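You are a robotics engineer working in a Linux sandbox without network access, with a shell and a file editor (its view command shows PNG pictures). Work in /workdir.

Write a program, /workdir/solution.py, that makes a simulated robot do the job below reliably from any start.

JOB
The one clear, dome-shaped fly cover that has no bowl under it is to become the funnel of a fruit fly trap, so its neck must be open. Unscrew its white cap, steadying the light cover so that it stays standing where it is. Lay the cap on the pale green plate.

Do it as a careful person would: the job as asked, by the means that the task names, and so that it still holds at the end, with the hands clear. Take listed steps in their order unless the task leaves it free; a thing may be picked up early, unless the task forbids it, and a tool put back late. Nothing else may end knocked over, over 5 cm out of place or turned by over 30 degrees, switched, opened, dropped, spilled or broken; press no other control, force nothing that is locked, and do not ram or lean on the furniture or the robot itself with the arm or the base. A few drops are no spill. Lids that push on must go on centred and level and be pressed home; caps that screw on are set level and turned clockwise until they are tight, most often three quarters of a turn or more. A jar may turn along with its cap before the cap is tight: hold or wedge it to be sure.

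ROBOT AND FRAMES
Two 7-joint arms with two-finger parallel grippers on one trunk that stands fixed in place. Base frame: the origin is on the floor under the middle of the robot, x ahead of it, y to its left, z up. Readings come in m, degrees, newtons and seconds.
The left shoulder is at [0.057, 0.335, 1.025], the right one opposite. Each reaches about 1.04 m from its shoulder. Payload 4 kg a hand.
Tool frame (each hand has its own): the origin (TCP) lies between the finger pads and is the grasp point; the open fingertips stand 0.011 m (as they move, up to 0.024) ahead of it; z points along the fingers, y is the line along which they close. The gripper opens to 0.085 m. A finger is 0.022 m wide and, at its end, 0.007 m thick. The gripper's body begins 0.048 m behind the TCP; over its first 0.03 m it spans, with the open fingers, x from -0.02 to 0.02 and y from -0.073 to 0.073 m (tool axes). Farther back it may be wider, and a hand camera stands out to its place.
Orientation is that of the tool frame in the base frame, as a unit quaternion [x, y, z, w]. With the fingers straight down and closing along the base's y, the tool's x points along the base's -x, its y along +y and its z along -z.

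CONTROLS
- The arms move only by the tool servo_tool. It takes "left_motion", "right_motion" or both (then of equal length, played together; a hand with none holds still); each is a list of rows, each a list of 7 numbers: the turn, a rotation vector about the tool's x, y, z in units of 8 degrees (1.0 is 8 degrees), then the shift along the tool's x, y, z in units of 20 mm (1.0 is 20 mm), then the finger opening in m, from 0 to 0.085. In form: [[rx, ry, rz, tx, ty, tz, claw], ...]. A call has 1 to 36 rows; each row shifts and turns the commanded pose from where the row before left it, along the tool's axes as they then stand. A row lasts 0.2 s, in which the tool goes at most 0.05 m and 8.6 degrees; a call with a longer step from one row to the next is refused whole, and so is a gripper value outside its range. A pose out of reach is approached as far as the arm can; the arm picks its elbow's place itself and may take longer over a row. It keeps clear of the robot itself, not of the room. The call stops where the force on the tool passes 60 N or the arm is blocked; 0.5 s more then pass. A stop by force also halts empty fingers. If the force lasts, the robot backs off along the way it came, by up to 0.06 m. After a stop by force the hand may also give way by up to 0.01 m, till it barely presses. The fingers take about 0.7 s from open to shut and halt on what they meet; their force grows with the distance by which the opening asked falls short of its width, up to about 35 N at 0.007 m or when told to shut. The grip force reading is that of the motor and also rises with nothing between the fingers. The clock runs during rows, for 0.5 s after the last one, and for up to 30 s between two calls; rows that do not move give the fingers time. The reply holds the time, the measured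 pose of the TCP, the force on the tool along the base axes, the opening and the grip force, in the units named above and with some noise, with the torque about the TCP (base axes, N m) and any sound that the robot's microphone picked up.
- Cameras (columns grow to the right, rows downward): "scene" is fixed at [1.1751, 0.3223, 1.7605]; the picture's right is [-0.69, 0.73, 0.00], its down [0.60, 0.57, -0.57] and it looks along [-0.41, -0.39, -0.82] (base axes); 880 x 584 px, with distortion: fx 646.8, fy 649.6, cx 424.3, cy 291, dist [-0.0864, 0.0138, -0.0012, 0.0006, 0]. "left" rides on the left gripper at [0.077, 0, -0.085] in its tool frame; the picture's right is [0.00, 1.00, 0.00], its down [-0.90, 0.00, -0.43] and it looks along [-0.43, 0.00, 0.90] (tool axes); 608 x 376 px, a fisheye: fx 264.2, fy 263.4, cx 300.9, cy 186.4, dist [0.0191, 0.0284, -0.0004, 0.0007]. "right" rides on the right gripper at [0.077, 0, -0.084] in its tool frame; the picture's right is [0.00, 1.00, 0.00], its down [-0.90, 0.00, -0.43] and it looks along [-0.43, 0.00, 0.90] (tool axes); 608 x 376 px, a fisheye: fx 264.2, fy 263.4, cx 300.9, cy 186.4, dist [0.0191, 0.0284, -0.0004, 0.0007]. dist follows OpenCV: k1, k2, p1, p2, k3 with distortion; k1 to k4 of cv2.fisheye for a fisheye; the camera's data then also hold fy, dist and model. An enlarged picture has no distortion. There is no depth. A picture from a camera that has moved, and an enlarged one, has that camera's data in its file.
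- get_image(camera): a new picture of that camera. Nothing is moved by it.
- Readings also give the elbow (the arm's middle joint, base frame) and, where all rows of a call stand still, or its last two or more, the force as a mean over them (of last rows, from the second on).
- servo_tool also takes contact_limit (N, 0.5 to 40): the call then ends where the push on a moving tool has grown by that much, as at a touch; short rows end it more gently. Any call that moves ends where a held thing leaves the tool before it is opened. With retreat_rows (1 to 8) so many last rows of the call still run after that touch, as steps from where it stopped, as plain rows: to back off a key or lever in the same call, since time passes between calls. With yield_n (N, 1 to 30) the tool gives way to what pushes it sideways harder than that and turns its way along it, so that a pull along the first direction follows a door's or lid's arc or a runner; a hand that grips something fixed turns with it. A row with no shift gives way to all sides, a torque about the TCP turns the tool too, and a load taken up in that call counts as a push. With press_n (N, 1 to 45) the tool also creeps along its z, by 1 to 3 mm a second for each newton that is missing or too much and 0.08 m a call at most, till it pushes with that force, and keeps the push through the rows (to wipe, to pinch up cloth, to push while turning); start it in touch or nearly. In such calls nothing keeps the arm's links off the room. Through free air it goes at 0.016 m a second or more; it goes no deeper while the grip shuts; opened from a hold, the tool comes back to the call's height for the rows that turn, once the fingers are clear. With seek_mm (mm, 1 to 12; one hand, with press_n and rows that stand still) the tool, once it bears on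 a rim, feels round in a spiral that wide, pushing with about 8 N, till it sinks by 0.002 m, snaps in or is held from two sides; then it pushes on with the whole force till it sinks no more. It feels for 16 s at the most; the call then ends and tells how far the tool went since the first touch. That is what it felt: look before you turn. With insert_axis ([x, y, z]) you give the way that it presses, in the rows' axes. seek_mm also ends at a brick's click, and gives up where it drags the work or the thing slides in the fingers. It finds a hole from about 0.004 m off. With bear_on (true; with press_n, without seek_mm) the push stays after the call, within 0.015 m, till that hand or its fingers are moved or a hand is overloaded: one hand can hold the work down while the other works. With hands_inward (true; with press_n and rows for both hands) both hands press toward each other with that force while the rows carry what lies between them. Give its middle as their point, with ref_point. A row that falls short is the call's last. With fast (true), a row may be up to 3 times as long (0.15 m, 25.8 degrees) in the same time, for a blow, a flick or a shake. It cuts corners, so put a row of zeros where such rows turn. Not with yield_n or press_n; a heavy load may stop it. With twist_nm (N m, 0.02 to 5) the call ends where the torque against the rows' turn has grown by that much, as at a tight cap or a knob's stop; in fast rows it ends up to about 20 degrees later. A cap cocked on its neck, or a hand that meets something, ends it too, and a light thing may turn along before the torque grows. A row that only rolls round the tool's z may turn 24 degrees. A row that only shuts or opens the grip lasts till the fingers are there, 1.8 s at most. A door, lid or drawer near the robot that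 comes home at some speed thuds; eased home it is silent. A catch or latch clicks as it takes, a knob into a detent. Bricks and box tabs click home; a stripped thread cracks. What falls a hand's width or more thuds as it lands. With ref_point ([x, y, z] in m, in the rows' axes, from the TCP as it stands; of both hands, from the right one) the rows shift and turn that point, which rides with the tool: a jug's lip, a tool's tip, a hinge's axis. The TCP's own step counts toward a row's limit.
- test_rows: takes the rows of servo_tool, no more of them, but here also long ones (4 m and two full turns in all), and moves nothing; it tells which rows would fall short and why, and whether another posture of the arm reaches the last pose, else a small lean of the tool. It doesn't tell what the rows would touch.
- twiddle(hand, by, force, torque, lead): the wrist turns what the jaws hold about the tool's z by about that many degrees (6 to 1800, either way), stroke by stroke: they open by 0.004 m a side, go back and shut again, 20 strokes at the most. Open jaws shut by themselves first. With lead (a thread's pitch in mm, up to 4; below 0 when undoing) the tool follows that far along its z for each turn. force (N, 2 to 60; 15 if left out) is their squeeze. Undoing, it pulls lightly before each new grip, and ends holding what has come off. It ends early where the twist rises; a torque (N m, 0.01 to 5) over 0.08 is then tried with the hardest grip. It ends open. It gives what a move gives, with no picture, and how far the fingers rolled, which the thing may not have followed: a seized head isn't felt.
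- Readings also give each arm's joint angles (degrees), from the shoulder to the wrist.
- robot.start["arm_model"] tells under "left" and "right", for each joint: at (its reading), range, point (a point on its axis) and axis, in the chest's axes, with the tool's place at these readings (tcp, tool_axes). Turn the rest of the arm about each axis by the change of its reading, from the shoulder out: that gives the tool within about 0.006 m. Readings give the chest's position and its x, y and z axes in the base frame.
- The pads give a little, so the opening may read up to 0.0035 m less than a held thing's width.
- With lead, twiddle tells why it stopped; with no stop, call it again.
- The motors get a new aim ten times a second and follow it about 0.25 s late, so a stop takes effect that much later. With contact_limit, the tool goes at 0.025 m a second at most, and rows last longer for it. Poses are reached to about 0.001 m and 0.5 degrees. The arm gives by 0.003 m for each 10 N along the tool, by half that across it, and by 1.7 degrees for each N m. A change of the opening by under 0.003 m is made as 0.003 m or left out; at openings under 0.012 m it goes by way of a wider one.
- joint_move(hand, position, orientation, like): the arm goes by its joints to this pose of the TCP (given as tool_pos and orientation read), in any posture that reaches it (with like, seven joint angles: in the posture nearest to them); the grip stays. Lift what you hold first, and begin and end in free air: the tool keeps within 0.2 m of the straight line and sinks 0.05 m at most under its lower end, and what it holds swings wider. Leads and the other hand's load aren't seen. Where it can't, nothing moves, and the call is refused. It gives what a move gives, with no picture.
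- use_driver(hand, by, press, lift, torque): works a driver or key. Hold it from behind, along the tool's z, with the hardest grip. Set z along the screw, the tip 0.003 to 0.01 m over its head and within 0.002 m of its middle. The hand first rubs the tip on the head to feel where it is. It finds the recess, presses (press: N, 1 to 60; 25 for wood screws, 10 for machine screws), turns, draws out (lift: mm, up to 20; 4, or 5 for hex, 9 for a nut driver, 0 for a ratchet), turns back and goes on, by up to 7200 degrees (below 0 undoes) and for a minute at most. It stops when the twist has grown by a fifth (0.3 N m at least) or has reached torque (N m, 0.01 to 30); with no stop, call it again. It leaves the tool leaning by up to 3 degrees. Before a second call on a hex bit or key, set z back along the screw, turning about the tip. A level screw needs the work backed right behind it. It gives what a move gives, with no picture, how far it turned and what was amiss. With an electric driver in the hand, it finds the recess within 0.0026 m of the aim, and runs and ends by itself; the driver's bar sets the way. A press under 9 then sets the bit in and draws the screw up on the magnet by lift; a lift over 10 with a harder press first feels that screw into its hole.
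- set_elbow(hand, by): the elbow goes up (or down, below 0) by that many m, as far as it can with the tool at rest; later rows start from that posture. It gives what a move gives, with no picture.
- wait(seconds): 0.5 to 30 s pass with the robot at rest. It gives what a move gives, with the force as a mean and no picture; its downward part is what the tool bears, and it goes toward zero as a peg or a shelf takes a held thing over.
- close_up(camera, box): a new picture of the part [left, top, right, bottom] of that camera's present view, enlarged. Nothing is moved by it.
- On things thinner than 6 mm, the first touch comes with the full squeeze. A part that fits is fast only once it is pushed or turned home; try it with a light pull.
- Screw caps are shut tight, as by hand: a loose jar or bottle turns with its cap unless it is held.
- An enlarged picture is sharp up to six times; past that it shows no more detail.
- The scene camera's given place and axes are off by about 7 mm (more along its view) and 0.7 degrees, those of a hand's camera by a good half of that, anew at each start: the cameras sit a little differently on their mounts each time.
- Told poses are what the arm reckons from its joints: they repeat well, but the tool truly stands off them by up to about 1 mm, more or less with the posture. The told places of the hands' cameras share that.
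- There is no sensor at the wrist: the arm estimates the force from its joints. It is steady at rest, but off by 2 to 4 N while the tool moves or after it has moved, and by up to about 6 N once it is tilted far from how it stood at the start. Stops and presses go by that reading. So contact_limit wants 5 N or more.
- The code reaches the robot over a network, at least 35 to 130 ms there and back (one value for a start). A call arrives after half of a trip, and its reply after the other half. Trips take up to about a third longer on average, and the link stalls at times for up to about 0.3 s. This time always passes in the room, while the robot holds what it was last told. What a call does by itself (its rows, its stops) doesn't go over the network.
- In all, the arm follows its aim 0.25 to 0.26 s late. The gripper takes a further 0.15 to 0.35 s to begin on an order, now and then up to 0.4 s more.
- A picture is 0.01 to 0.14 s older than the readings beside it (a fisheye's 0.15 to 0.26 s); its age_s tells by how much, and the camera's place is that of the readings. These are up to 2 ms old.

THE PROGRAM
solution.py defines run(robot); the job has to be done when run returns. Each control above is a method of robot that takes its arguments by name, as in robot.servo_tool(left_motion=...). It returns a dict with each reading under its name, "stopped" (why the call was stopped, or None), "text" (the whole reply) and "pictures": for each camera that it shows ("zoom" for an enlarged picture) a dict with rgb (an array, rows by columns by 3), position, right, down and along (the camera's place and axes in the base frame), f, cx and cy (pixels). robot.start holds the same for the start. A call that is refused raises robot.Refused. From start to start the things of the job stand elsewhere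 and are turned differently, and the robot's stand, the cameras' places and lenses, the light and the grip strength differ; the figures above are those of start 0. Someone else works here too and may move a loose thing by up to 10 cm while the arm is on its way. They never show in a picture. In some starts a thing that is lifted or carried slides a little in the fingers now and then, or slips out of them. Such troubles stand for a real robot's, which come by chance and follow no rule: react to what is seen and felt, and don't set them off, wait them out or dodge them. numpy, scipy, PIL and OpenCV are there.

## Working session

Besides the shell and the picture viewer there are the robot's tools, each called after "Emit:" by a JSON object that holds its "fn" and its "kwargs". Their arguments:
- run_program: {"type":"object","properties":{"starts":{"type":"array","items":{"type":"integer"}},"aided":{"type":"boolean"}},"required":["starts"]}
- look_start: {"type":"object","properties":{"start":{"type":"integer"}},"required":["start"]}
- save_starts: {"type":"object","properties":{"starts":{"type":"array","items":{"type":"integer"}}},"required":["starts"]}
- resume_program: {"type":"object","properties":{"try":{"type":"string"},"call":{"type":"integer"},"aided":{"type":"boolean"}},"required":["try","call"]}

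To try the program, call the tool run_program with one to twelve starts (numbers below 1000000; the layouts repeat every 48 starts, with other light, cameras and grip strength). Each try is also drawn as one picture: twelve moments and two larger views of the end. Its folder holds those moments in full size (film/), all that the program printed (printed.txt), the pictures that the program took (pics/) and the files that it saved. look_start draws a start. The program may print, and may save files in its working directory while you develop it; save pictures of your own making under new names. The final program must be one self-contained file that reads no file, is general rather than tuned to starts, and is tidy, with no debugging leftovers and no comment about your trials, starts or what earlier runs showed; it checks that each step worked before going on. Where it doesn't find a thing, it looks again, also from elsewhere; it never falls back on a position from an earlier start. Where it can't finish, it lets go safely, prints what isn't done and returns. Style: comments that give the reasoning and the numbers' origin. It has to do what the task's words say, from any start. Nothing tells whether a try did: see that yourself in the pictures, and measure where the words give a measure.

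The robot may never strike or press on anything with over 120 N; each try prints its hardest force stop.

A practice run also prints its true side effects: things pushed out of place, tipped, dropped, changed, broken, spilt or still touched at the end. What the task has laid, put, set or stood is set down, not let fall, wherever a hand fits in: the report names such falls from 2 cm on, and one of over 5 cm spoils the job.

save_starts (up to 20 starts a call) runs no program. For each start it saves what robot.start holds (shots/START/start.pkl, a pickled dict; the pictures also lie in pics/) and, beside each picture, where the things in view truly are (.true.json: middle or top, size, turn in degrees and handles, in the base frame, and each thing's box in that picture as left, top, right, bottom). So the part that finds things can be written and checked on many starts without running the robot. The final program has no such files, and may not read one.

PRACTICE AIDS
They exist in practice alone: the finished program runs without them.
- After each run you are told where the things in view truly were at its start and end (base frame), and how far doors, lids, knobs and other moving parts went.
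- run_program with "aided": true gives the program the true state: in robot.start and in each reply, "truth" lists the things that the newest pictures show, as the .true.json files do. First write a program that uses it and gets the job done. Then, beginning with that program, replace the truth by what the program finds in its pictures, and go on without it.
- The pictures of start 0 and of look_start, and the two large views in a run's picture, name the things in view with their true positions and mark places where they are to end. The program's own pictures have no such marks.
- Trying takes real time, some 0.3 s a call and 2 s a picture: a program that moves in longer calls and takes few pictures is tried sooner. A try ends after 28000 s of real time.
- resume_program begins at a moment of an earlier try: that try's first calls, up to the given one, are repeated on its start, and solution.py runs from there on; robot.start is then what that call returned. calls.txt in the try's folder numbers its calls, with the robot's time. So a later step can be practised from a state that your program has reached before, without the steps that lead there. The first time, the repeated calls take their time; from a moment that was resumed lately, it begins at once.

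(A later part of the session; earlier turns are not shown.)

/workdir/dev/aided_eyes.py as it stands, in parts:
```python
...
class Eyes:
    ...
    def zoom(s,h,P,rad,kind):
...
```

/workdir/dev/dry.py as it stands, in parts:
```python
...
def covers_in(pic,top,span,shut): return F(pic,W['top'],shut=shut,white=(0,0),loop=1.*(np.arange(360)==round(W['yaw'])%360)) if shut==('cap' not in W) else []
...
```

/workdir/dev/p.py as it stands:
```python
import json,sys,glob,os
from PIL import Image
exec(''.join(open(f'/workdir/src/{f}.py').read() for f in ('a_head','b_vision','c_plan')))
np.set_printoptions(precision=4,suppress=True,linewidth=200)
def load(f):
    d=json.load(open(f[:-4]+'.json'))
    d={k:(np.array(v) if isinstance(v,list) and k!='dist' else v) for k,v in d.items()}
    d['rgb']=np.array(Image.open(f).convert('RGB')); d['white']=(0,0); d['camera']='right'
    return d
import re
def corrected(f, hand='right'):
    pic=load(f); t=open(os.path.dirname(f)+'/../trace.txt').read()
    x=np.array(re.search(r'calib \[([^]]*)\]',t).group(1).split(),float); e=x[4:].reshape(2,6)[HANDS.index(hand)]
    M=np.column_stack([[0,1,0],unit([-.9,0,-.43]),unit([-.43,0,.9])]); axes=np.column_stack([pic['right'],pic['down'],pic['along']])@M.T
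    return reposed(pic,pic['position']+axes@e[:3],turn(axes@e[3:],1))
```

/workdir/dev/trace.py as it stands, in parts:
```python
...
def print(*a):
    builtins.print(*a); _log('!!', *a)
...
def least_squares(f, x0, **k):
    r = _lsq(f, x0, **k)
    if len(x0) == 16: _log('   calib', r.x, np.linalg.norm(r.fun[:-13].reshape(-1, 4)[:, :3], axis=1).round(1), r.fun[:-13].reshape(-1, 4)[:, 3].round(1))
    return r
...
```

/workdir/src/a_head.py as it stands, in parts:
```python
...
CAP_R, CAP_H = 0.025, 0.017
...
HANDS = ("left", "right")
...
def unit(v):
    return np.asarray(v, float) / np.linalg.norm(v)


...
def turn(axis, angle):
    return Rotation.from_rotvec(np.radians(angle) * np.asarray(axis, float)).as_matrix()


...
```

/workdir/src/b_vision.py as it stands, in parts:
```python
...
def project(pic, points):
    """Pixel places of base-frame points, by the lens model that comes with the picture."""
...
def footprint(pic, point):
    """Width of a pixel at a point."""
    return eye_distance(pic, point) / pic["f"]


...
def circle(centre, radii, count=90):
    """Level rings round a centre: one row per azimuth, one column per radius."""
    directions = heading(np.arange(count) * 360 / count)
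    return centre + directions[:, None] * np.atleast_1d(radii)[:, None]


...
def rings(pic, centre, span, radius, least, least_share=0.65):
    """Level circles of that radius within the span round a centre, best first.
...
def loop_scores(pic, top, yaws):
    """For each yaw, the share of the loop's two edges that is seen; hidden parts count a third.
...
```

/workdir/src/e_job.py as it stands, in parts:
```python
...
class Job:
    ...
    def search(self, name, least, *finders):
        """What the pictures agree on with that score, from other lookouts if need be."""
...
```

Emit:
{"fn": "run_program", "kwargs": {"starts": [1071,1089,1097]}}

```text
start 1071: the program ran to its end; ended at 209 s after 130 calls; force stops 0; side effects: none; picture: runs/025_start1071/film.png
truly, at the start (base frame, m): dip bowl cover middle [0.872, 0.012, 0.823], turned -141.0 degrees; green side plate middle [1.075, -0.213, 0.761], turned -126.0 degrees
truly, at the end (base frame, m): dip bowl cover middle [0.871, 0.015, 0.823], turned -138.0 degrees; green side plate middle [1.075, -0.213, 0.761], turned -126.0 degrees
Done: the cover stands with its neck open, and its cap lies on the plate.

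start 1089: the program ran to its end; ended at 236 s after 130 calls; force stops 0; side effects: none; picture: runs/025_start1089/film.png
truly, at the start (base frame, m): dip bowl cover middle [0.813, 0.005, 0.823], turned -47.0 degrees; green side plate middle [1.048, -0.171, 0.761], turned 133.0 degrees; dip bowl cover cap middle [0.813, 0.005, 0.892], turned -47.0 degrees
truly, at the end (base frame, m): dip bowl cover middle [0.813, 0.004, 0.823], turned -47.0 degrees; green side plate middle [1.048, -0.171, 0.761], turned 133.0 degrees
Done: the cover stands with its neck open, and its cap lies on the plate.

start 1097: the program ran to its end; ended at 261 s after 160 calls; force stops 0; side effects: none; picture: runs/025_start1097/film.png
truly, at the start (base frame, m): dip bowl cover middle [0.822, -0.059, 0.823], turned 26.0 degrees; green side plate middle [1.085, -0.277, 0.761], turned 43.0 degrees
truly, at the end (base frame, m): dip bowl cover middle [0.823, -0.061, 0.823], turned 28.0 degrees; green side plate middle [1.084, -0.275, 0.761], turned 43.0 degrees
Done: the cover stands with its neck open, and its cap lies on the plate.
```

```bash
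cd /workdir && for s in 025_start1071 025_start1097; do echo == $s; awk '/plan \{/{on=1} on{print} /lift_off True/{n=NR} n&&NR>n+6{exit}' runs/$s/trace.txt | grep -v '^## cap_on' | sed -E 's/ p\[[^]]*\]//; s/ gap.*oF/ oF/' | cut -c1-120 | sed -n '10,75p'; done
```

```text
== 025_start1071
mv t94 r e[ 0.5 -0.6 -0. ] 0.2 F[0.6 0.8 0.9] w0.0621 q[  3  53 -15  62 -53  29  81] oF [-1.4  3.1  5.3] oz 0.8771   
mv t99 r e[-0.1 -0.  -0. ] 0.2 F[-0.1  0.7  1.3] w0.0621 q[  5  64 -18  56 -54  24  86] oF [-1.4  3.   5.4] oz 0.8771   
mv t100 r e[-0.2 -0.9 -1.1] 0.2 F[ 1.9  1.  -0.1] w0.0621 q[  8  60 -24  66 -61  -3  84] oF [-0.8  2.4  5.2] oz 0.8771  
gr t102 r e[-0.7  0.2  0.9] 0.2 F[1.5 1.5 1. ] w0.0496 q[  9  60 -23  66 -61  -2  84] oF [-0.7  2.9  5.3] oz 0.8771   
mv t103 r e[-2.2  2.1  0.9] 0.3 F[-3.2  1.5  2.4] w0.0496 q[  5  75 -13  28 -47  55  82] oF [2.8 1.7 4.7] oz 0.8768   
gr t104 r e[-0.4 -0.1 -0.4] 0.3 F[0.6 0.6 0.4] w0.0615 q[  5  76 -12  27 -47  55  82] oF [1.1 2.4 4.7] oz 0.8768   
mv t107 r e[ 0.2 -0.2 -0. ] 0.3 F[ 1.4  1.4 -0.1] w0.0615 q[ 10  60 -22  66 -67  -3  88] oF [0.6 2.5 5.5] oz 0.8768   
gr t109 r e[-0.   0.   0.2] 0.3 F[ 1.1  1.9 -0.2] w0.0496 q[ 10  60 -22  66 -67  -3  88] oF [0.4 2.9 5.2] oz 0.8768   
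mv t110 r e[-1.9  2.6  0.4] 0.3 F[-1.7  2.7  0.3] w0.0496 q[  6  75  -9  28 -50  55  83] oF [2.3 1.8 5.4] oz 0.8770   
gr t112 r e[-0.5  0.4  0.1] 0.6 F[0.6 0.4 0.1] w0.0615 q[  6  74  -9  28 -50  55  82] oF [1.4 2.4 5.5] oz 0.8767   
mv t115 r e[ 0.6 -1.1  0.3] 0.2 F[-0.2  0.6  1. ] w0.0615 q[  8  61 -26  66 -69  -4  93] oF [0.7 2.8 5.8] oz 0.8767   
gr t117 r e[ 0.  -0.3  0.9] 0.3 F[-1.1  2.2  0.7] w0.0493 q[  8  61 -26  66 -69  -4  93] oF [1.7 2.9 5.6] oz 0.8768   
mv t118 r e[-1.   1.6  1.1] 0.5 F[-2.1  3.9  0.4] w0.0493 q[  5  75 -11  28 -48  55  83] oF [4.7 1.6 5.1] oz 0.8769   
gr t121 r e[-1.8  1.9  1.1] 0.5 F[ 1.6  0.5 -0.5] w0.0623 q[  5  75 -11  28 -48  55  83] oF [1.4 2.7 5.6] oz 0.8767   
mv t124 r e[ 2.7 -2.7 -0.5] 0.6 F[0.2 0.9 0.3] w0.0623 q[ 10  60 -21  66 -64  -2  86] oF [1.  2.9 6.2] oz 0.8767   
gr t126 r e[ 0.2 -0.  -0. ] 0.3 F[0.5 1.  0.6] w0.0623 q[  9  60 -24  66 -63  -4  86] oF [0.9 3.  5.7] oz 0.8767   
gr t128 r e[-0.1  0.3 -0. ] 0.2 F[0.2 1.1 0.4] w0.0499 q[  8  60 -24  66 -63  -4  86] oF [1.2 3.  5.8] oz 0.8767   
mv t130 r e[-1.5  1.4  0.2] 0.3 F[-3.1  3.2  0.9] w0.0499 q[  5  75 -13  27 -47  55  82] oF [3.2 2.  5.3] oz 0.8769   
gr t131 r e[-0.1  0.2 -0.5] 0.4 F[0.1 0.8 0.7] w0.0621 q[  5  75 -13  28 -47  55  82] oF [1.7 2.1 5.9] oz 0.8768   
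mv t134 r e[-0.8 -1.1 -0.6] 0.5 F[0.6 1.4 0. ] w0.0621 q[  7  61 -26  67 -64  -4  89] oF [1.3 2.4 6.1] oz 0.8768   
gr t135 r e[-0.2 -0.1 -0.5] 0.7 F[-0.9  2.4  0.8] w0.0493 q[  8  61 -26  66 -65  -3  89] oF [1.6 2.2 5.9] oz 0.8769   
mv t137 r e[-1.8  0.8 -0.1] 0.6 F[-2.   3.9 -0.5] w0.0493 q[  5  75 -12  28 -48  56  83] oF [3.3 1.3 5.7] oz 0.8767   
gr t138 r e[-0.2 -0.6 -0.2] 0.4 F[-1.   0.1 -0.2] w0.0623 q[  5  75 -12  28 -48  55  83] oF [2.5 2.3 5.3] oz 0.8768   
mv t141 r e[-0.2 -0.7  0.5] 0.3 F[1.2 0.6 0.6] w0.0623 q[  8  60 -25  67 -65  -4  89] oF [2.4 2.3 5.5] oz 0.8767   
gr t142 r e[-0.4 -0.2 -0.3] 0.4 F[1.  0.1 0.7] w0.0496 q[  9  60 -22  66 -67  -2  88] oF [2.5 2.4 5.6] oz 0.8767   
mv t144 r e[-1.6  1.3 -0.4] 0.5 F[-1.8  2.7  0. ] w0.0496 q[  6  75  -8  27 -51  56  82] oF [3.7 1.6 5.3] oz 0.8767   
gr t145 r e[ 0.   0.1 -0.6] 0.5 F[0.7 0.4 0.1] w0.0615 q[  6  75  -8  26 -50  57  82] oF [2.8 2.2 5.2] oz 0.8768   
mv t149 r e[-0.5 -1.  -0.3] 0.4 F[0.2 1.9 1. ] w0.0615 q[  6  61 -29  67 -69  -6  95] oF [2.2 2.8 5.5] oz 0.8768   
gr t150 r e[-0.9 -0.2 -0.1] 0.4 F[0.1 2.3 0.6] w0.0496 q[  6  61 -29  67 -69  -6  95] oF [2.5 2.6 5.5] oz 0.8769   
mv t152 r e[-1.7  1.  -0. ] 0.3 F[-2.4  2.6 -0.1] w0.0496 q[  6  74  -7  28 -53  56  84] oF [2.3 1.2 5.6] oz 0.8767   
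gr t153 r e[ 0.  -0.5 -0.1] 0.3 F[ 0.8  0.8 -1.1] w0.0629 q[  6  74  -7  28 -53  56  83] oF [1.5 1.7 5.5] oz 0.8767   
mv t156 r e[-0.6 -0.9 -0.5] 0.2 F[ 1.6  1.6 -0.5] w0.0629 q[  8  60 -25  66 -70  -4  94] oF [0.9 2.2 5.9] oz 0.8767   
gr t157 r e[-0.4  0.3  0.4] 0.2 F[ 1.3  2.1 -0.5] w0.0493 q[  8  60 -25  66 -70  -4  94] oF [1.2 2.  5.7] oz 0.8767   
mv t159 r e[-1.4  1.3  0.2] 0.2 F[-2.   3.3  1.7] w0.0493 q[  6  75  -9  28 -50  56  82] oF [2.3 1.6 5.4] oz 0.8768   
gr t160 r e[-0.6 -0.9 -0.7] 0.2 F[0.9 0.9 0.2] w0.0623 q[  6  75  -9  28 -50  56  83] oF [1.9 1.1 5.3] oz 0.8767   
mv t163 r e[ 0.4 -0.7 -0.4] 0.3 F[-0.5  0.1  0.4] w0.0623 q[  8  60 -24  66 -67  -3  90] oF [1.5 1.3 5.3] oz 0.8767   
gr t164 r e[ 0.1  0.  -0.1] 0.7 F[ 0.2  0.4 -0.4] w0.0496 q[  7  61 -28  67 -64  -5  90] oF [1.5 1.4 5.3] oz 0.8767   
mv t166 r e[-0.6  2.1  0.2] 0.1 F[-2.   2.4 -0.1] w0.0496 q[  6  75  -8  28 -51  56  83] oF [3.  1.4 5.7] oz 0.8768   
gr t167 r e[ 1.  -0.3 -0.4] 0.1 F[1.3 0.  0.3] w0.0615 q[  6  75  -8  27 -51  56  82] oF [2.1 1.3 5.5] oz 0.8767   
mv t170 r e[-0.4 -0.6  0.1] 0.2 F[0.5 0.7 0.5] w0.0615 q[  8  60 -24  66 -68  -3  91] oF [1.9 1.4 5.6] oz 0.8767   
gr t171 r e[-0.7 -0.3  0.4] 0.4 F[0.3 1.1 0.5] w0.0496 q[  8  60 -24  66 -68  -3  91] oF [2.  1.2 5.6] oz 0.8767   
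mv t172 r e[-1.7  1.4  0.7] 0.3 F[-1.2  3.5  0.4] w0.0496 q[  6  63 -15  56 -57  25  87] oF [2.4 2.3 5.5] oz 0.8768   
mv t174 r e[-1.1  0.3 -0.5] 0.2 F[-1.3  2.2 -1.4] w0.0496 q[  7  62 -14  55 -57  26  85] oF [2.7 1.5 5.6] oz 0.8768   
mv t176 r e[-0.8  0.   0.8] 0.1 F[-0.4  1.4 -1.2] w0.0496 q[  7  61 -12  55 -56  28  82] oF [1.  2.1 6.3] oz 0.8768   
## lift_off True top [0.8729 0.0118 0.8999] yaw 219.0 plate [ 1.0737 -0.2133  0.7499] turned 342 
mv t180 r e[0.  0.2 0.2] 0.4 F[0.9 1.1 0. ] w0.0496 q[ 11  88  37  17 -51  21  16] oF [0.8 2.1 5.9] oz 0.8768   
## see_plate sc 1.13 top [0.8729 0.0118 0.8999] yaw 219.0 plate [ 1.0748 -0.2134  0.7499] turned 342 
mv t183 r e[-0.5  0.8 -0.9] 0.1 F[0.  0.9 2.4] w0.0496 q[ 10  91  39  11 -49  22  11] oF [0.8 2.1 6. ] oz 0.8768   
mv t184 r e[-0.2  0.3 -0.6] 0.2 F[0.4 1.6 1. ] w0.0496 q[  9  93  41   8 -48  23   8] oF [0.7 2.2 6.1] oz 0.8768   
gr t185 r e[-0.2  0.5 -0.3] 0.4 F[0.1 1.7 0.6] w0.0623 q[  9  93  42   8 -48  23   6] oF [0.8 2.2 6. ] oz 0.8768   
gr t186 r e[-0.3  0.5 -0.4] 0.4 F[0.3 1.7 0.5] w0.0623 q[  9  93  41   8 -48  23   6] oF [0.9 2.2 6. ] oz 0.8768   
mv t190 r e[ 0.4  0.6 -0.4] 0.4 F[1.5 2.  0.4] w0.0623 q[ 14  64  32  32 -43  31  17] oF [0.4 2.2 6.1] oz 0.8768   
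== 025_start1097
mv t88 r e[-0.7 -1.7 -0.4] 0.2 F[ 0.  -0.4 -2.5] w0.0620 q[ 20  39   0 100  -7 -25   5] oF [-0.5  0.4  3.4] oz 0.8788   
mv t94 r e[ 0.2 -0.8  0.2] 0.4 F[ 0.4 -0.5 -1.6] w0.0620 q[ 20  52  -1  92  -6 -30   5] oF [-0.5  0.8  2.6] oz 0.8789   
mv t96 r e[0.2 0.3 0.4] 0.1 F[ 0.4 -0.8 -2.2] w0.0620 q[ 63  71  63  81 -63   2  -2] oF [-1.5  0.4  3. ] oz 0.8792   
gr t97 r e[-0.1 -0.2  0.8] 0.1 F[ 0.7 -1.1 -3.5] w0.0500 q[ 63  71  63  81 -63   2  -2] oF [-0.6  1.2  2.9] oz 0.8788   
mv t100 r e[ 2.4 -3.4  5.1] 1.3 F[-0.3 -1.9  1.7] w0.0500 q[-17  66 -48  82  43 -10  11] oF [-1.5  3.7  3. ] oz 0.8790  
gr t103 r e[ 2.4 -4.1  5.7] 1.7 F[ 0.8  0.7 -3.3] w0.0616 q[-17  65 -47  82  43 -10  11] oF [-1.3  0.4  2.7] oz 0.8791  
mv t106 r e[-2.1  4.  -5. ] 1.5 F[ 2.  -0.5 -2.8] w0.0616 q[ 62  69  60  81 -57   1  -6] oF [-1.6  1.   2.6] oz 0.8792  
gr t108 r e[-0.5  0.6 -0.3] 0.3 F[ 1.2 -0.2 -4.8] w0.0616 q[ 62  69  60  82 -57   0  -6] oF [-1.6  1.   2.7] oz 0.8791  
gr t111 r e[-0.3  0.8 -0.2] 0.5 F[ 0.7  0.7 -3.4] w0.0496 q[ 62  69  60  82 -57  -1  -6] oF [-0.8 -1.7  3.3] oz 0.8789  
mv t113 r e[ 2.5 -3.4  3.4] 1.0 F[ 0.7  0.2 -1.3] w0.0496 q[-17  66 -48  82  47  -9   7] oF [-3.3  1.4  2.8] oz 0.8779  
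gr t115 r e[-0.3  0.5 -1.1] 0.3 F[-0.2  0.3 -2.5] w0.0628 q[-17  67 -49  81  48  -8   7] oF [-1.6  0.4  4. ] oz 0.8790  
mv t119 r e[-0.3 -0.7  0.4] 0.4 F[ 1.1  0.3 -4. ] w0.0628 q[ 62  70  61  82 -56   0  -8] oF [-1.8  0.5  3.1] oz 0.8786  
gr t120 r e[-0.6  0.5  0.4] 0.4 F[ 1.5  2.  -3.5] w0.0496 q[ 62  70  61  82 -56   0  -8] oF [-1.5 -2.1  2.6] oz 0.8786  
mv t123 r e[ 1.7 -3.6  4.2] 1.1 F[ 1.9  0.6 -1.5] w0.0496 q[-17  66 -48  82  46 -10   8] oF [-3.1  2.2  0.4] oz 0.8777  
gr t125 r e[ 2.2 -3.1  4.1] 0.9 F[ 0.   1.  -3.9] w0.0624 q[-17  66 -48  82  46  -9   8] oF [-2.6  0.2  1.9] oz 0.8786  
mv t129 r e[-3.2  2.  -3.9] 0.6 F[ 1.  -1.4 -2.7] w0.0624 q[ 62  69  60  82 -53   0 -10] oF [-2.9  0.4  1.9] oz 0.8786  
gr t131 r e[0.2 1.  0.7] 0.6 F[ 0.2 -0.4 -3.8] w0.0624 q[ 62  69  60  81 -53   1 -10] oF [-2.9  0.4  1.8] oz 0.8786   
gr t132 r e[ 0.4  1.1 -0.5] 0.3 F[ 0.6  0.9 -3.8] w0.0496 q[ 62  70  60  81 -53   0 -10] oF [-2.1 -0.7  2. ] oz 0.8785  
mv t134 r e[ 2.6 -1.9  3.6] 0.7 F[ 1.4 -0.4 -1.2] w0.0496 q[-17  66 -48  82  46  -9   8] oF [-1.9  2.   0.7] oz 0.8780  
gr t136 r e[0.4 0.3 0. ] 0.3 F[ 0.7  0.5 -3.3] w0.0624 q[-17  66 -50  81  47  -8   8] oF [0.6 0.8 2.4] oz 0.8789   
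mv t140 r e[-0.6 -0.   0.6] 0.3 F[ 1.3 -0.4 -2.8] w0.0624 q[ 62  69  60  82 -53   0 -10] oF [-0.2  0.6  2.7] oz 0.8786  
gr t141 r e[-0.6  1.   0.4] 0.4 F[ 1.5  1.4 -2.4] w0.0500 q[ 62  70  60  82 -53   0 -10] oF [ 0.2 -0.8  2.3] oz 0.8787  
mv t144 r e[ 1.9 -2.8  4.6] 1.0 F[ 0.4 -0.1 -0.1] w0.0496 q[-17  65 -48  82  47 -10   7] oF [-1.8  3.  -0.7] oz 0.8784  
gr t145 r e[ 1.8 -3.1  4.7] 0.8 F[ 0.   0.5 -2.8] w0.0624 q[-17  65 -48  82  47  -9   7] oF [-0.9  0.5  3.2] oz 0.8785  
mv t149 r e[-2.6  2.6 -4.5] 0.7 F[ 1.5 -1.8 -3.8] w0.0624 q[ 62  69  60  82 -53   0 -10] oF [-1.7  0.4  3.2] oz 0.8786  
gr t151 r e[-0.1  0.9  0.2] 0.4 F[ 1.8 -1.2 -3.7] w0.0624 q[ 63  70  62  81 -54   2 -10] oF [-1.9  1.1  3.3] oz 0.8786  
gr t153 r e[-0.2  1.2  0.3] 0.4 F[ 1.4  0.5 -2.3] w0.0500 q[ 63  70  62  81 -54   2 -10] oF [-1.6 -0.3  2.3] oz 0.8785  
mv t155 r e[ 1.7 -2.2  4.9] 0.4 F[ 0.6 -0.5 -0.6] w0.0500 q[-17  66 -49  82  48  -8   5] oF [-0.5  3.4 -0.5] oz 0.8781  
gr t157 r e[ 1.5 -1.7  5.1] 0.5 F[ 1.   0.4 -2.8] w0.0624 q[-17  65 -48  82  48  -9   5] oF [-1.7  0.9  2.2] oz 0.8787  
mv t161 r e[-1.7  1.6 -4.6] 0.9 F[ 0.8 -1.2 -2. ] w0.0624 q[ 62  69  60  82 -50   1 -13] oF [-0.7  0.6  2.5] oz 0.8786  
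gr t163 r e[ 0.1  0.5 -0.1] 0.3 F[ 2.  -1.1 -3.9] w0.0624 q[ 62  70  61  82 -50   0 -14] oF [-0.6  0.5  2.4] oz 0.8785  
gr t164 r e[ 0.1  0.7 -0.1] 0.2 F[ 1.7 -1.5 -3.7] w0.0496 q[ 62  70  61  82 -50   0 -14] oF [-1.   0.4  1.9] oz 0.8786  
mv t166 r e[ 1.8 -1.   3.1] 0.3 F[ 1.6 -1.3 -1.3] w0.0496 q[ 24  51   7  92  -1 -29  -5] oF [-2.4  1.6  1.9] oz 0.8781  
mv t167 r e[ 0.5 -0.3 -1.6] 0.2 F[ 2.3 -0.9 -5.8] w0.0496 q[ 25  51   7  92  -1 -28  -5] oF [-2.5  2.3  3.1] oz 0.8799  
mv t168 r e[ 0.9 -0.2  2.9] 0.4 F[ 1.8 -1.8  0.3] w0.0496 q[ 25  51   7  92  -1 -29  -5] oF [-2.1  1.7  1.7] oz 0.8778  
## lift_off False top [ 0.8219 -0.0582  0.9031] yaw 25.0 plate [ 1.097  -0.2729  0.7531] turned 338 
gr t170 r e[ 0.3  0.2 -0.5] 0.3 F[ 1.3  0.7 -3.5] w0.0624 q[ 25  52   7  92  -1 -29  -5] oF [-1.  -0.1  2.1] oz 0.8790  
mv t172 r e[-0.9  0.1  0.7] 0.2 F[ 2.2 -0.5 -4. ] w0.0624 q[ 63  70  62  82 -52   1 -12] oF [-1.3  1.6  1.9] oz 0.8785  
gr t174 r e[-0.1 -0.3 -0.6] 0.4 F[ 0.3  0.2 -2.2] w0.0496 q[ 63  71  63  81 -53   2 -13] oF [-0.4  2.1  2.8] oz 0.8785  
mv t176 r e[ 0.8 -1.8  3.6] 0.5 F[-1.7 -0.7  0.3] w0.0496 q[-16  64 -45  82  54 -10  -3] oF [-1.4  2.7  0.2] oz 0.8785  
gr t178 r e[-0.7 -0.3  0. ] 0.3 F[-0.9  0.  -3.1] w0.0624 q[-16  64 -45  82  54 -11  -3] oF [-1.1  0.2  1.5] oz 0.8791  
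mv t182 r e[0.3 0.  0.7] 0.4 F[ 2.   0.1 -2.7] w0.0624 q[ 62  69  60  82 -41   0 -22] oF [-1.   1.4  2.4] oz 0.8788   
gr t183 r e[0.4 0.  0. ] 0.4 F[ 1.7 -0.2 -3.9] w0.0496 q[ 62  69  60  82 -41   0 -22] oF [-0.6  1.4  2.6] oz 0.8788   
mv t186 r e[ 1.3 -2.1  3.9] 0.5 F[0.2 0.3 0.2] w0.0496 q[-16  64 -46  82  56 -10  -4] oF [-0.3  2.2 -0.6] oz 0.8784   
gr t187 r e[ 1.  -2.1  4. ] 0.5 F[ 0.3  1.9 -3.4] w0.0624 q[-16  64 -45  82  56 -11  -4] oF [-0.2 -0.8  1.5] oz 0.8787  
mv t191 r e[-1.5  1.7 -2.6] 0.4 F[ 2.2 -1.7 -3.3] w0.0624 q[ 62  70  61  81 -45   1 -19] oF [-1.  -0.3  1.9] oz 0.8787  
gr t193 r e[-0.  -0.4  0.2] 0.5 F[ 2.  -0.1 -4. ] w0.0624 q[ 62  69  60  81 -45   0 -18] oF [-1.1 -0.5  2.1] oz 0.8787  
gr t194 r e[-0.   0.   0.4] 0.4 F[ 0.8 -0.3 -3.5] w0.0496 q[ 62  70  61  82 -45   0 -19] oF [-0.9 -0.2  2.5] oz 0.8787  
mv t196 r e[ 1.2 -1.   3.8] 0.7 F[ 3.1 -0.1 -1.4] w0.0496 q[ 25  51   8  92   0 -29  -6] oF [-3.5  0.9 -0.1] oz 0.8785  
mv t197 r e[ 0.9 -0.8 -1. ] 0.1 F[ 1.7 -0.5 -4.4] w0.0496 q[ 25  51   8  92   0 -28  -6] oF [-4.5  0.1  3.5] oz 0.8807  
mv t199 r e[ 0.8 -0.6  3.6] 0.5 F[ 2.8  0.1 -0.3] w0.0496 q[ 25  51   8  92   0 -29  -6] oF [-3.1  1.7  0.1] oz 0.8774  
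## lift_off False top [ 0.8219 -0.0582  0.9031] yaw 25.0 plate [ 1.097  -0.2729  0.7531] turned 468 
gr t200 r e[-0.1  0.1  0.3] 0.2 F[-0.5  0.  -4.3] w0.0624 q[ 25  52   7  92   0 -29  -6] oF [0.3 0.1 2.7] oz 0.8788   
mv t203 r e[-0.9 -0.5 -0.5] 0.3 F[ 1.1  0.1 -2.1] w0.0624 q[ 63  70  61  82 -46   1 -18] oF [-0.7  0.   1.9] oz 0.8787  
gr t204 r e[-0.4 -0.4 -0.1] 0.2 F[ 0.2  0.5 -2.4] w0.0496 q[ 63  70  61  81 -46   1 -18] oF [-1.2  0.4  2.5] oz 0.8785  
mv t207 r e[ 0.7 -2.3  3.6] 0.4 F[-0.2 -0.3  0.5] w0.0496 q[-16  64 -46  82  53 -10  -1] oF [-1.2  3.2 -0.3] oz 0.8784  
gr t208 r e[-0.6 -0.4 -0.3] 0.2 F[ 0.7 -0.1 -4. ] w0.0624 q[-16  65 -46  82  57 -10  -5] oF [-1.1  0.7  3.3] oz 0.8789  
mv t212 r e[ 0.4 -0.7  0.9] 0.3 F[ 1.9 -1.  -3.1] w0.0624 q[ 62  69  61  82 -48   0 -16] oF [-0.3  1.9  3.1] oz 0.8788  
gr t213 r e[ 0.3 -0.2  0.1] 0.3 F[ 1.1  0.1 -3.6] w0.0496 q[ 62  70  61  81 -48   1 -16] oF [-1.3 -0.5  2.6] oz 0.8786  
mv t216 r e[ 1.4 -2.6  4.6] 0.7 F[ 0.4  0.1 -1. ] w0.0496 q[-15  64 -44  82  57 -11  -6] oF [-2.1  1.3 -0.3] oz 0.8785  
gr t217 r e[ 0.  -0.8  0.3] 0.2 F[ 0.   1.6 -3.7] w0.0624 q[-15  64 -44  82  56 -12  -6] oF [-0.7  0.7  1.7] oz 0.8790  
mv t222 r e[-0.8 -0.5 -1.2] 0.4 F[ 2.1 -1.1 -2.6] w0.0624 q[ 62  69  60  82 -46   0 -17] oF [-0.8 -0.6  2.9] oz 0.8790  
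gr t223 r e[-0.8 -0.  -1.2] 0.4 F[ 2.6  0.9 -2. ] w0.0492 q[ 62  69  60  82 -46   0 -17] oF [-1.9 -1.5  3.7] oz 0.8784  
mv t224 r e[ 0.7 -1.7  2.1] 0.5 F[ 1.3 -0.4 -0.8] w0.0492 q[ 26  51   8  92   1 -29  -7] oF [-2.6  1.2  0.3] oz 0.8782  
mv t227 r e[-0.2 -0.6  0.7] 0.4 F[ 2.2 -1.7 -5.3] w0.0492 q[ 26  50   8  92   1 -28  -7] oF [-2.8  1.5  2.6] oz 0.8794  
mv t229 r e[-0.6  0.3  0.4] 0.4 F[ 0.1 -0.6 -5.3] w0.0492 q[ 26  48   8  92   1 -25  -7] oF [-0.6 -0.5  2.3] oz 0.8787  
```

```bash
cd /workdir && python - <<'E'
import glob,re,numpy as np
for d in sorted(glob.glob('runs/02[2345]_start*')):
    t=open(d+'/trace.txt').read()
    m=re.search(r"measure_cover  top \[([^]]*)\]",t); top=np.array(m[1].split(),float)
    p=re.findall(r"plan \{.*'turner': '(\w+)'.*'dip': (\d+), 'first': (-?\d+), 'last': (-?\d+)",t)[-1]
    seg=t[t.rindex('plan {'):].split('lift_off True')[0]
    L=[l for l in seg.split('\n') if l[:4]=='mv '+p[0][0] or l[:2]=='mv']
    ez=[float(re.search(r' e\[(.*?)\]',l)[1].split()[2]) for l in L if re.search(r' w0.0(49|50)',l)][:6]
    x=np.array(re.search(r'calib \[([^]]*)\]',t)[1].split(),float)
    print(d[5:8],d[-4:],'z %.1f'%(top[2]*1e3-900),'size %.3f'%x[3],p[0][0],p[1],'ez %.1f'%np.mean(ez),end=' | ' if int(d[-1])%2 else '\n')
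E
grep calib runs/025_start1097/trace.txt runs/024_start1097/trace.txt runs/025_start1071/trace.txt| cut -c1-330
```

```text
022 1063 z -0.2 size 0.006 r 50 ez 0.3 | 022 1064 z -0.1 size 0.001 r 32 ez -0.1
022 1065 z 0.5 size 0.005 r 40 ez 0.0 | 022 1068 z 0.2 size -0.001 r 50 ez 0.4
022 1069 z -1.0 size 0.004 l 60 ez 0.3 | 022 1071 z -0.1 size 0.007 r 32 ez 0.3 | 022 1072 z 0.1 size -0.006 l 40 ez 0.6
022 1073 z -0.3 size 0.001 l 32 ez 0.1 | 022 1074 z -0.5 size -0.005 r 40 ez 0.3
022 1075 z 0.1 size 0.004 l 60 ez 0.2 | 022 1076 z -0.3 size 0.001 r 60 ez 0.4
022 1077 z -0.6 size 0.005 r 40 ez 1.3 | 023 1078 z 0.4 size 0.004 r 50 ez 0.1
023 1079 z 0.5 size 0.002 r 24 ez -0.0 | 023 1080 z 0.3 size 0.000 l 60 ez 0.4
023 1081 z 0.7 size -0.003 l 60 ez 0.5 | 023 1082 z -0.7 size 0.006 r 24 ez 0.4
023 1083 z 0.2 size 0.003 r 60 ez 0.2 | 023 1084 z -0.5 size 0.002 r 40 ez -0.5
023 1085 z 0.1 size 0.006 l 60 ez 0.1 | 023 1086 z -1.0 size -0.002 l 24 ez 0.0
023 1087 z -0.4 size 0.000 r 32 ez 0.0 | 023 1088 z -0.8 size 0.006 l 60 ez 0.2
023 1089 z -0.4 size 0.004 l 60 ez 0.0 | 024 1090 z -0.4 size -0.001 l 60 ez 0.1
024 1091 z 1.1 size 0.005 l 40 ez 0.3 | 024 1092 z -0.4 size 0.004 r 40 ez 0.2
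024 1093 z 0.2 size -0.001 r 24 ez 0.5 | 024 1094 z 0.9 size 0.009 l 60 ez 0.4
024 1095 z 0.6 size 0.005 l 60 ez 0.9 | 024 1096 z 0.3 size 0.002 l 60 ez -0.1
024 1097 z 3.0 size 0.004 r 24 ez 2.9 | 024 1098 z -0.2 size 0.004 l 60 ez 0.0
024 1099 z 0.0 size 0.006 l 60 ez 0.1 | 024 1100 z 0.1 size 0.014 r 24 ez 0.7
024 1101 z -0.7 size 0.006 r 50 ez 0.0 | 025 1071 z -0.1 size 0.007 r 32 ez 0.4 | 025 1089 z -0.4 size -0.002 l 60 ez 0.2 | 025 1097 z 3.1 size 0.004 r 24 ez 4.3 | runs/025_start1097/trace.txt:   calib [ 0.8219 -0.0582  0.9031  0.0036 -0.0003 -0.0001  0.0007  0.0416  0.0118 -0.0712 -0.0051 -0.0035  0.0007  0.0199 -0.2406 -0.0467] [0.1 2.7 3.5 0.8 0.3 3.1 2.6] [ 0.   0.2 -0.3  0.5 -0.6  0.5 -0.6]
runs/024_start1097/trace.txt:   calib [ 0.822  -0.0583  0.903   0.0038 -0.0001  0.0001  0.0007  0.0491 -0.0023 -0.0169 -0.0052 -0.0035  0.0008  0.0163 -0.2599 -0.067 ] [0.1 2.6 3.3 0.6 0.4 2.9 2.4] [-0.2  0.1 -0.1  0.6 -0.5  0.5 -0.7]
runs/025_start1071/trace.txt:   calib [ 0.8729  0.0118  0.8999  0.0068 -0.003   0.0029  0.0044  0.1484 -0.2645  0.2902  0.0001  0.0007 -0.0023  0.0856 -0.0728 -0.0352] [0.9 0.4 0.5 1.  0.3 0.9 0.8 0.3] [-0.9  0.4 -1.   0.1  0.   0.7 -0.2  0.2]
```

```bash
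cd /workdir && cat > dev/r4.py <<'E'
exec(open('/workdir/dev/p.py').read())
d=sys.argv[1]; t=open(d+'/trace.txt').read()
top0=np.array(re.search(r"find_cover sc [\d.]+ top \[([^]]*)\]",t)[1].split(),float)
ims=[]
for f in sorted(glob.glob(d+'/pics/*zoom.png'))[:8]:
    pic=load(f); c=covers_in(pic,top0,.05,True)[:1]; im=np.ascontiguousarray(pic['rgb'][...,::-1])
    r=rings(pic,top0,.05,CAP_R,.3,0.3)
    ctr=c[0].place if c else r[0].place if r else top0
    u=project(pic,ctr); h=int(0.05/footprint(pic,ctr)); 
    M=np.array([[200/h,0,200-u[0]*200/h],[0,200/h,200-u[1]*200/h]]); big=cv2.warpAffine(im,M,(400,400),flags=cv2.INTER_CUBIC)
    if c or r:
        s=(c or r)[0]
        for q in project(pic,circle(s.place,CAP_R*s.size,24)[:,0]): cv2.circle(big,tuple(int(v) for v in M@np.r_[q,1]),1,(0,0,255) if c else (255,0,0),-1)
        print(f[-12:],bool(c),s.place.round(4),'size %.3f'%s.size,'score %.2f'%s.score,'eye',(pic['position']-s.place).round(3))
    ims.append(big)
cv2.imwrite('/tmp/m.png',np.vstack([np.hstack(ims[:4]),np.hstack(ims[4:])]))
E
python dev/r4.py runs/025_start1097; sed -n 1,14p runs/025_start1097/trace.txt | cut -c1-150
```

```text
012_zoom.png True [ 0.8237 -0.0621  0.9   ] size 1.013 score 1.73 eye [-0.309  0.392  0.359]
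016_zoom.png True [ 0.8221 -0.0601  0.9   ] size 1.014 score 1.59 eye [-0.196  0.102  0.171]
020_zoom.png True [ 0.8216 -0.0581  0.9   ] size 1.015 score 1.77 eye [-0.107  0.199  0.172]
023_zoom.png True [ 0.8222 -0.0595  0.9   ] size 1.012 score 1.71 eye [-0.048  0.044  0.278]
027_zoom.png True [ 0.8339 -0.0543  0.9   ] size 1.038 score 1.39 eye [-0.318 -0.275  0.358]
031_zoom.png True [ 0.8369 -0.0502  0.9   ] size 1.063 score 1.28 eye [-0.22  -0.072  0.169]
035_zoom.png True [ 0.8307 -0.0584  0.9   ] size 1.039 score 1.41 eye [-0.138 -0.174  0.169]
038_zoom.png False [ 0.8303 -0.0595  0.9   ] size 1.034 score 0.87 eye [-0.059 -0.023  0.276]
jm t8 l p[0.55 0.33 1.15] e[0. 0. 0.] 0.0 F[-3.1  0.1 -0.7] w0.0852 q[  3  -8   3 124  -1   4   2] gap422 
jm t15 r p[ 0.55 -0.33  1.15] e[0. 0. 0.] 0.0 F[ 1.5  0.4 -2.1] w0.0852 q[  1  -8   1 124   2   4  -2] gap514 
   agreed 4.92 s 1.78 [ 0.84  -0.057  0.9  ] l 1.74 [ 0.825 -0.062  0.9  ] r 1.40 [ 0.834 -0.053  0.9  ]
## find_cover sc 1.40 top [ 0.8344 -0.0531  0.9   ] yaw None plate None turned 0 
jm t27 l p[0.711 0.056 0.994] e[0. 0. 0.] 0.0 F[-0.9  0.8  0.8] w0.0852 q[ 11  35  -2 101  66 -27  13] gap309 
mv t32 l p[0.71  0.056 0.995] e[-0.3  0.6 -0.4] 0.4 F[-1.5  0.2  1.7] w0.0852 q[-11  40 -36  99  47 -10 -76] gap335 oF [ 1.2 -0.8 -2.8] oz 1.1504   
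mv t36 l p[ 0.753 -0.004  1.065] e[-0.6 -0.4  0.2] 0.3 F[-1.3  0.4  1.6] w0.0852 q[  8  55 -61  40  52  71 -12] gap262 oF [ 1.1 -0.8 -2.5] oz 1.1504  
jm t42 l p[0.55 0.33 1.15] e[0. 0. 0.] 0.0 F[-2.5  1.2  1.1] w0.0852 q[  4  -8   4 124  -4   4   4] gap514 
jm t47 r p[ 0.699 -0.147  0.994] e[0. 0. 0.] 0.0 F[ 0.1  0.6 -2.5] w0.0852 q[  4  31   0 108  62 -30  18] gap380 
mv t52 r p[ 0.699 -0.147  0.995] e[ 0.   0.  -0.4] 0.4 F[ 0.4  0.4 -3.8] w0.0852 q[-20  36 -35 108  43 -15 -73] gap412 oF [-2.7  1.6  0.8] oz 1.1497  
mv t56 r p[ 0.748 -0.093  1.065] e[-0.5 -0.   0.4] 0.5 F[ 1.2 -0.1 -1.7] w0.0852 q[ -5  50 -63  54  52  67 -18] gap341 oF [-2.  -0.1  1.4] oz 1.1498  
jm t61 r p[ 0.55 -0.33  1.15] e[0. 0. 0.] 0.0 F[ 0.9 -0.1 -3.8] w0.0852 q[  0  -8   0 124  -8   4   8] gap513 
   calib [ 0.8219 -0.0582  0.9031  0.0036 -0.0003 -0.0001  0.0007  0.0416  0.0118 -0.0712 -0.0051 -0.0035  0.0007  0.0199 -0.2406 -0.0467] [0.1 2.7 3.
## measure_cover  top [ 0.8219 -0.0582  0.9031] yaw 25.0 plate None turned 0 
```

View /tmp/m.png

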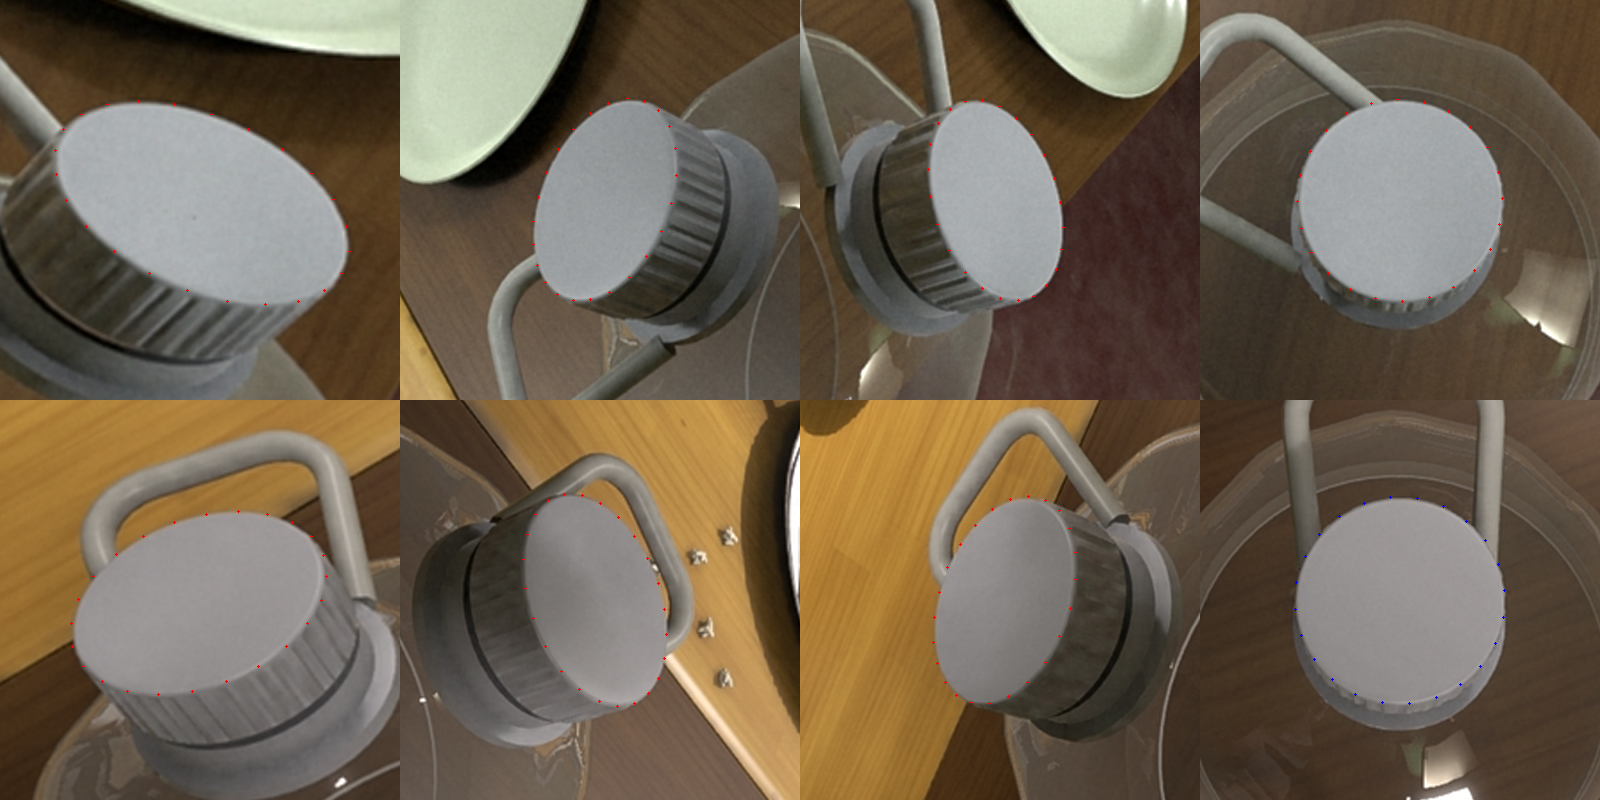

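```bash
cd /workdir && cat > dev/r5.py <<'E'
exec(open('/workdir/dev/p.py').read())
import pickle
from multiprocessing import Pool
M=np.column_stack([[0,1,0],unit([-.9,0,-.43]),unit([-.43,0,.9])])
def one(d):
    try: t=open(d+'/trace.txt').read()
    except: return None
    top0=np.array(re.search(r"find_cover sc [\d.]+ top \[([^]]*)\]",t)[1].split(),float)
    n=int(d.split('start')[1]); T={x['name']:x for x in json.load(open(f'/workdir/shots/{n%48}/pics/000_scene.true.json'))['things']}
    S=[]
    for i,f in enumerate(sorted(glob.glob(d+'/pics/*zoom.png'))[:8]):
        pic=load(f); c=covers_in(pic,top0,.05,True)[:1]; r=rings(pic,top0,.05,CAP_R,.5)
        axes=np.column_stack([pic['right'],pic['down'],pic['along']])@M.T
        s=(c or r or [None])[0]
        if s: S.append(dict(i=i,hand=HANDS[i//4],eye=pic['position'],axes=axes,place=s.place,size=s.size,cover=bool(c),score=s.score,nr=len(r),loop=loop_scores(pic,s.place,np.arange(360))))
    return d[-13:],T['dip bowl cover'],S
with Pool(2) as P: R=[r for r in P.map(one,sorted(glob.glob('/workdir/runs/01[89]_*')+glob.glob('/workdir/runs/02[0-4]_*'))) if r]
pickle.dump(R,open('/workdir/dev/sights.pkl','wb'))
print(len(R),[(n,len(S),[(s['i'],round(s['loop'].max(),2)) for s in S if not s['cover']]) for n,T,S in R if len(S)<8 or not all(s['cover'] for s in S)])
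E
python dev/r5.py
cat > dev/r6.py <<'E'
exec(open('/workdir/dev/p.py').read())
import pickle
R=pickle.load(open('/workdir/dev/sights.pkl','rb'))
seen=set(); R=[r for r in R if not (r[0][-4:] in seen or seen.add(r[0][-4:]))]
def cal(S,sp,sr,ss=0.01,al=0.01):
    spread=np.r_[ss,np.tile([sp]*3+[sr]*3,2)]
    def misses(x):
        rows=[]
        for s in S:
            e=x[4:].reshape(2,6)[HANDS.index(s['hand'])]; ax=s['axes']
            ray=turn(ax@e[3:],1)@(s['place']-s['eye'])*(1+x[3])/s['size']; miss=s['eye']+ax@e[:3]+ray-x[:3]; a=miss@unit(ray)
            rows.append([*(miss-a*unit(ray))/.0008,a/(al*np.linalg.norm(ray))])
        return np.array(rows)
    f=least_squares(lambda x:np.r_[misses(x).ravel(),x[3:]/spread],np.r_[S[0]['place'],np.zeros(13)],x_scale=np.r_[[.001]*3,spread])
    return f.x,np.linalg.norm(misses(f.x)[:,:3],axis=1).max()
for al in (False,True):
  for sp,sr in ((.0025,.25),(.004,.4),(.006,.5),(.01,.8)):
    X=[];E=[];Q=[]
    for n,T,S in R:
        x,q=cal([s for s in S if al or s['cover']],sp,sr); X.append(x); Q.append(q); E.append((x[:3]-np.r_[T['centre'][:2],.9])*1e3)
    E=np.array(E);X=np.array(X); i=np.argsort(-np.abs(E[:,2]))[:3]
    print(al,sp,sr,'mean',E.mean(0).round(2),'sd',E.std(0).round(2),'max',np.abs(E).max(0).round(1),'res',np.sort(Q)[-3:].round(1),[(R[k][0][-4:],E[k,2].round(1).item()) for k in i])
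e=X[:,4:].reshape(-1,6); print(e.std(0),np.abs(e).max(0)); k=[r[0][-4:] for r in R].index('1097'); print(X[k])
E
python dev/r6.py
```

```text
60 [('022_start1072', 8, [(5, np.float64(0.45))]), ('024_start1097', 8, [(7, np.float64(0.42))]), ('024_start1100', 8, [(7, np.float64(0.44))])]
False 0.0025 0.25 mean [ 0.27 -0.57 -0.09] sd [0.68 0.81 0.68] max [2.2 2.6 3. ] res [2.2 2.9 3.3] [('1097', 3.0), ('1022', -1.8), ('1091', 1.2)]
False 0.004 0.4 mean [ 0.28 -0.61 -0.11] sd [0.69 0.81 0.66] max [2.7 2.7 2.9] res [2.  2.9 3.2] [('1097', 2.9), ('1022', -1.7), ('1032', -1.1)]
False 0.006 0.5 mean [ 0.29 -0.62 -0.12] sd [0.7  0.8  0.66] max [3.  2.7 2.8] res [1.9 2.9 3.2] [('1097', 2.8), ('1022', -1.7), ('1032', -1.2)]
False 0.01 0.8 mean [ 0.29 -0.64 -0.13] sd [0.72 0.8  0.67] max [3.3 2.7 2.8] res [1.9 2.8 3.2] [('1097', 2.8), ('1022', -1.7), ('1032', -1.2)]
True 0.0025 0.25 mean [ 0.27 -0.57 -0.1 ] sd [0.65 0.81 0.68] max [1.8 2.6 2.9] res [2.2 2.9 3.4] [('1097', 2.9), ('1022', -1.8), ('1091', 1.2)]
True 0.004 0.4 mean [ 0.26 -0.6  -0.12] sd [0.62 0.82 0.66] max [1.8 2.7 2.9] res [2.1 2.9 3.2] [('1097', 2.9), ('1022', -1.7), ('1032', -1.1)]
True 0.006 0.5 mean [ 0.26 -0.61 -0.12] sd [0.62 0.82 0.66] max [1.8 2.7 2.8] res [2.1 2.9 3.2] [('1097', 2.8), ('1022', -1.7), ('1032', -1.2)]
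True 0.01 0.8 mean [ 0.26 -0.63 -0.13] sd [0.61 0.82 0.66] max [1.8 2.7 2.8] res [2.1 2.8 3.2] [('1097', 2.8), ('1022', -1.7), ('1032', -1.2)]
[0.0031 0.0025 0.0048 0.2682 0.1842 0.2238] [0.0084 0.008  0.0126 0.6506 0.7956 0.7586]
[ 0.822  -0.0584  0.9028  0.0018  0.0004 -0.0001  0.0018  0.0187 -0.1745 -0.104  -0.006  -0.0039  0.002   0.0286 -0.2017 -0.1305]
```

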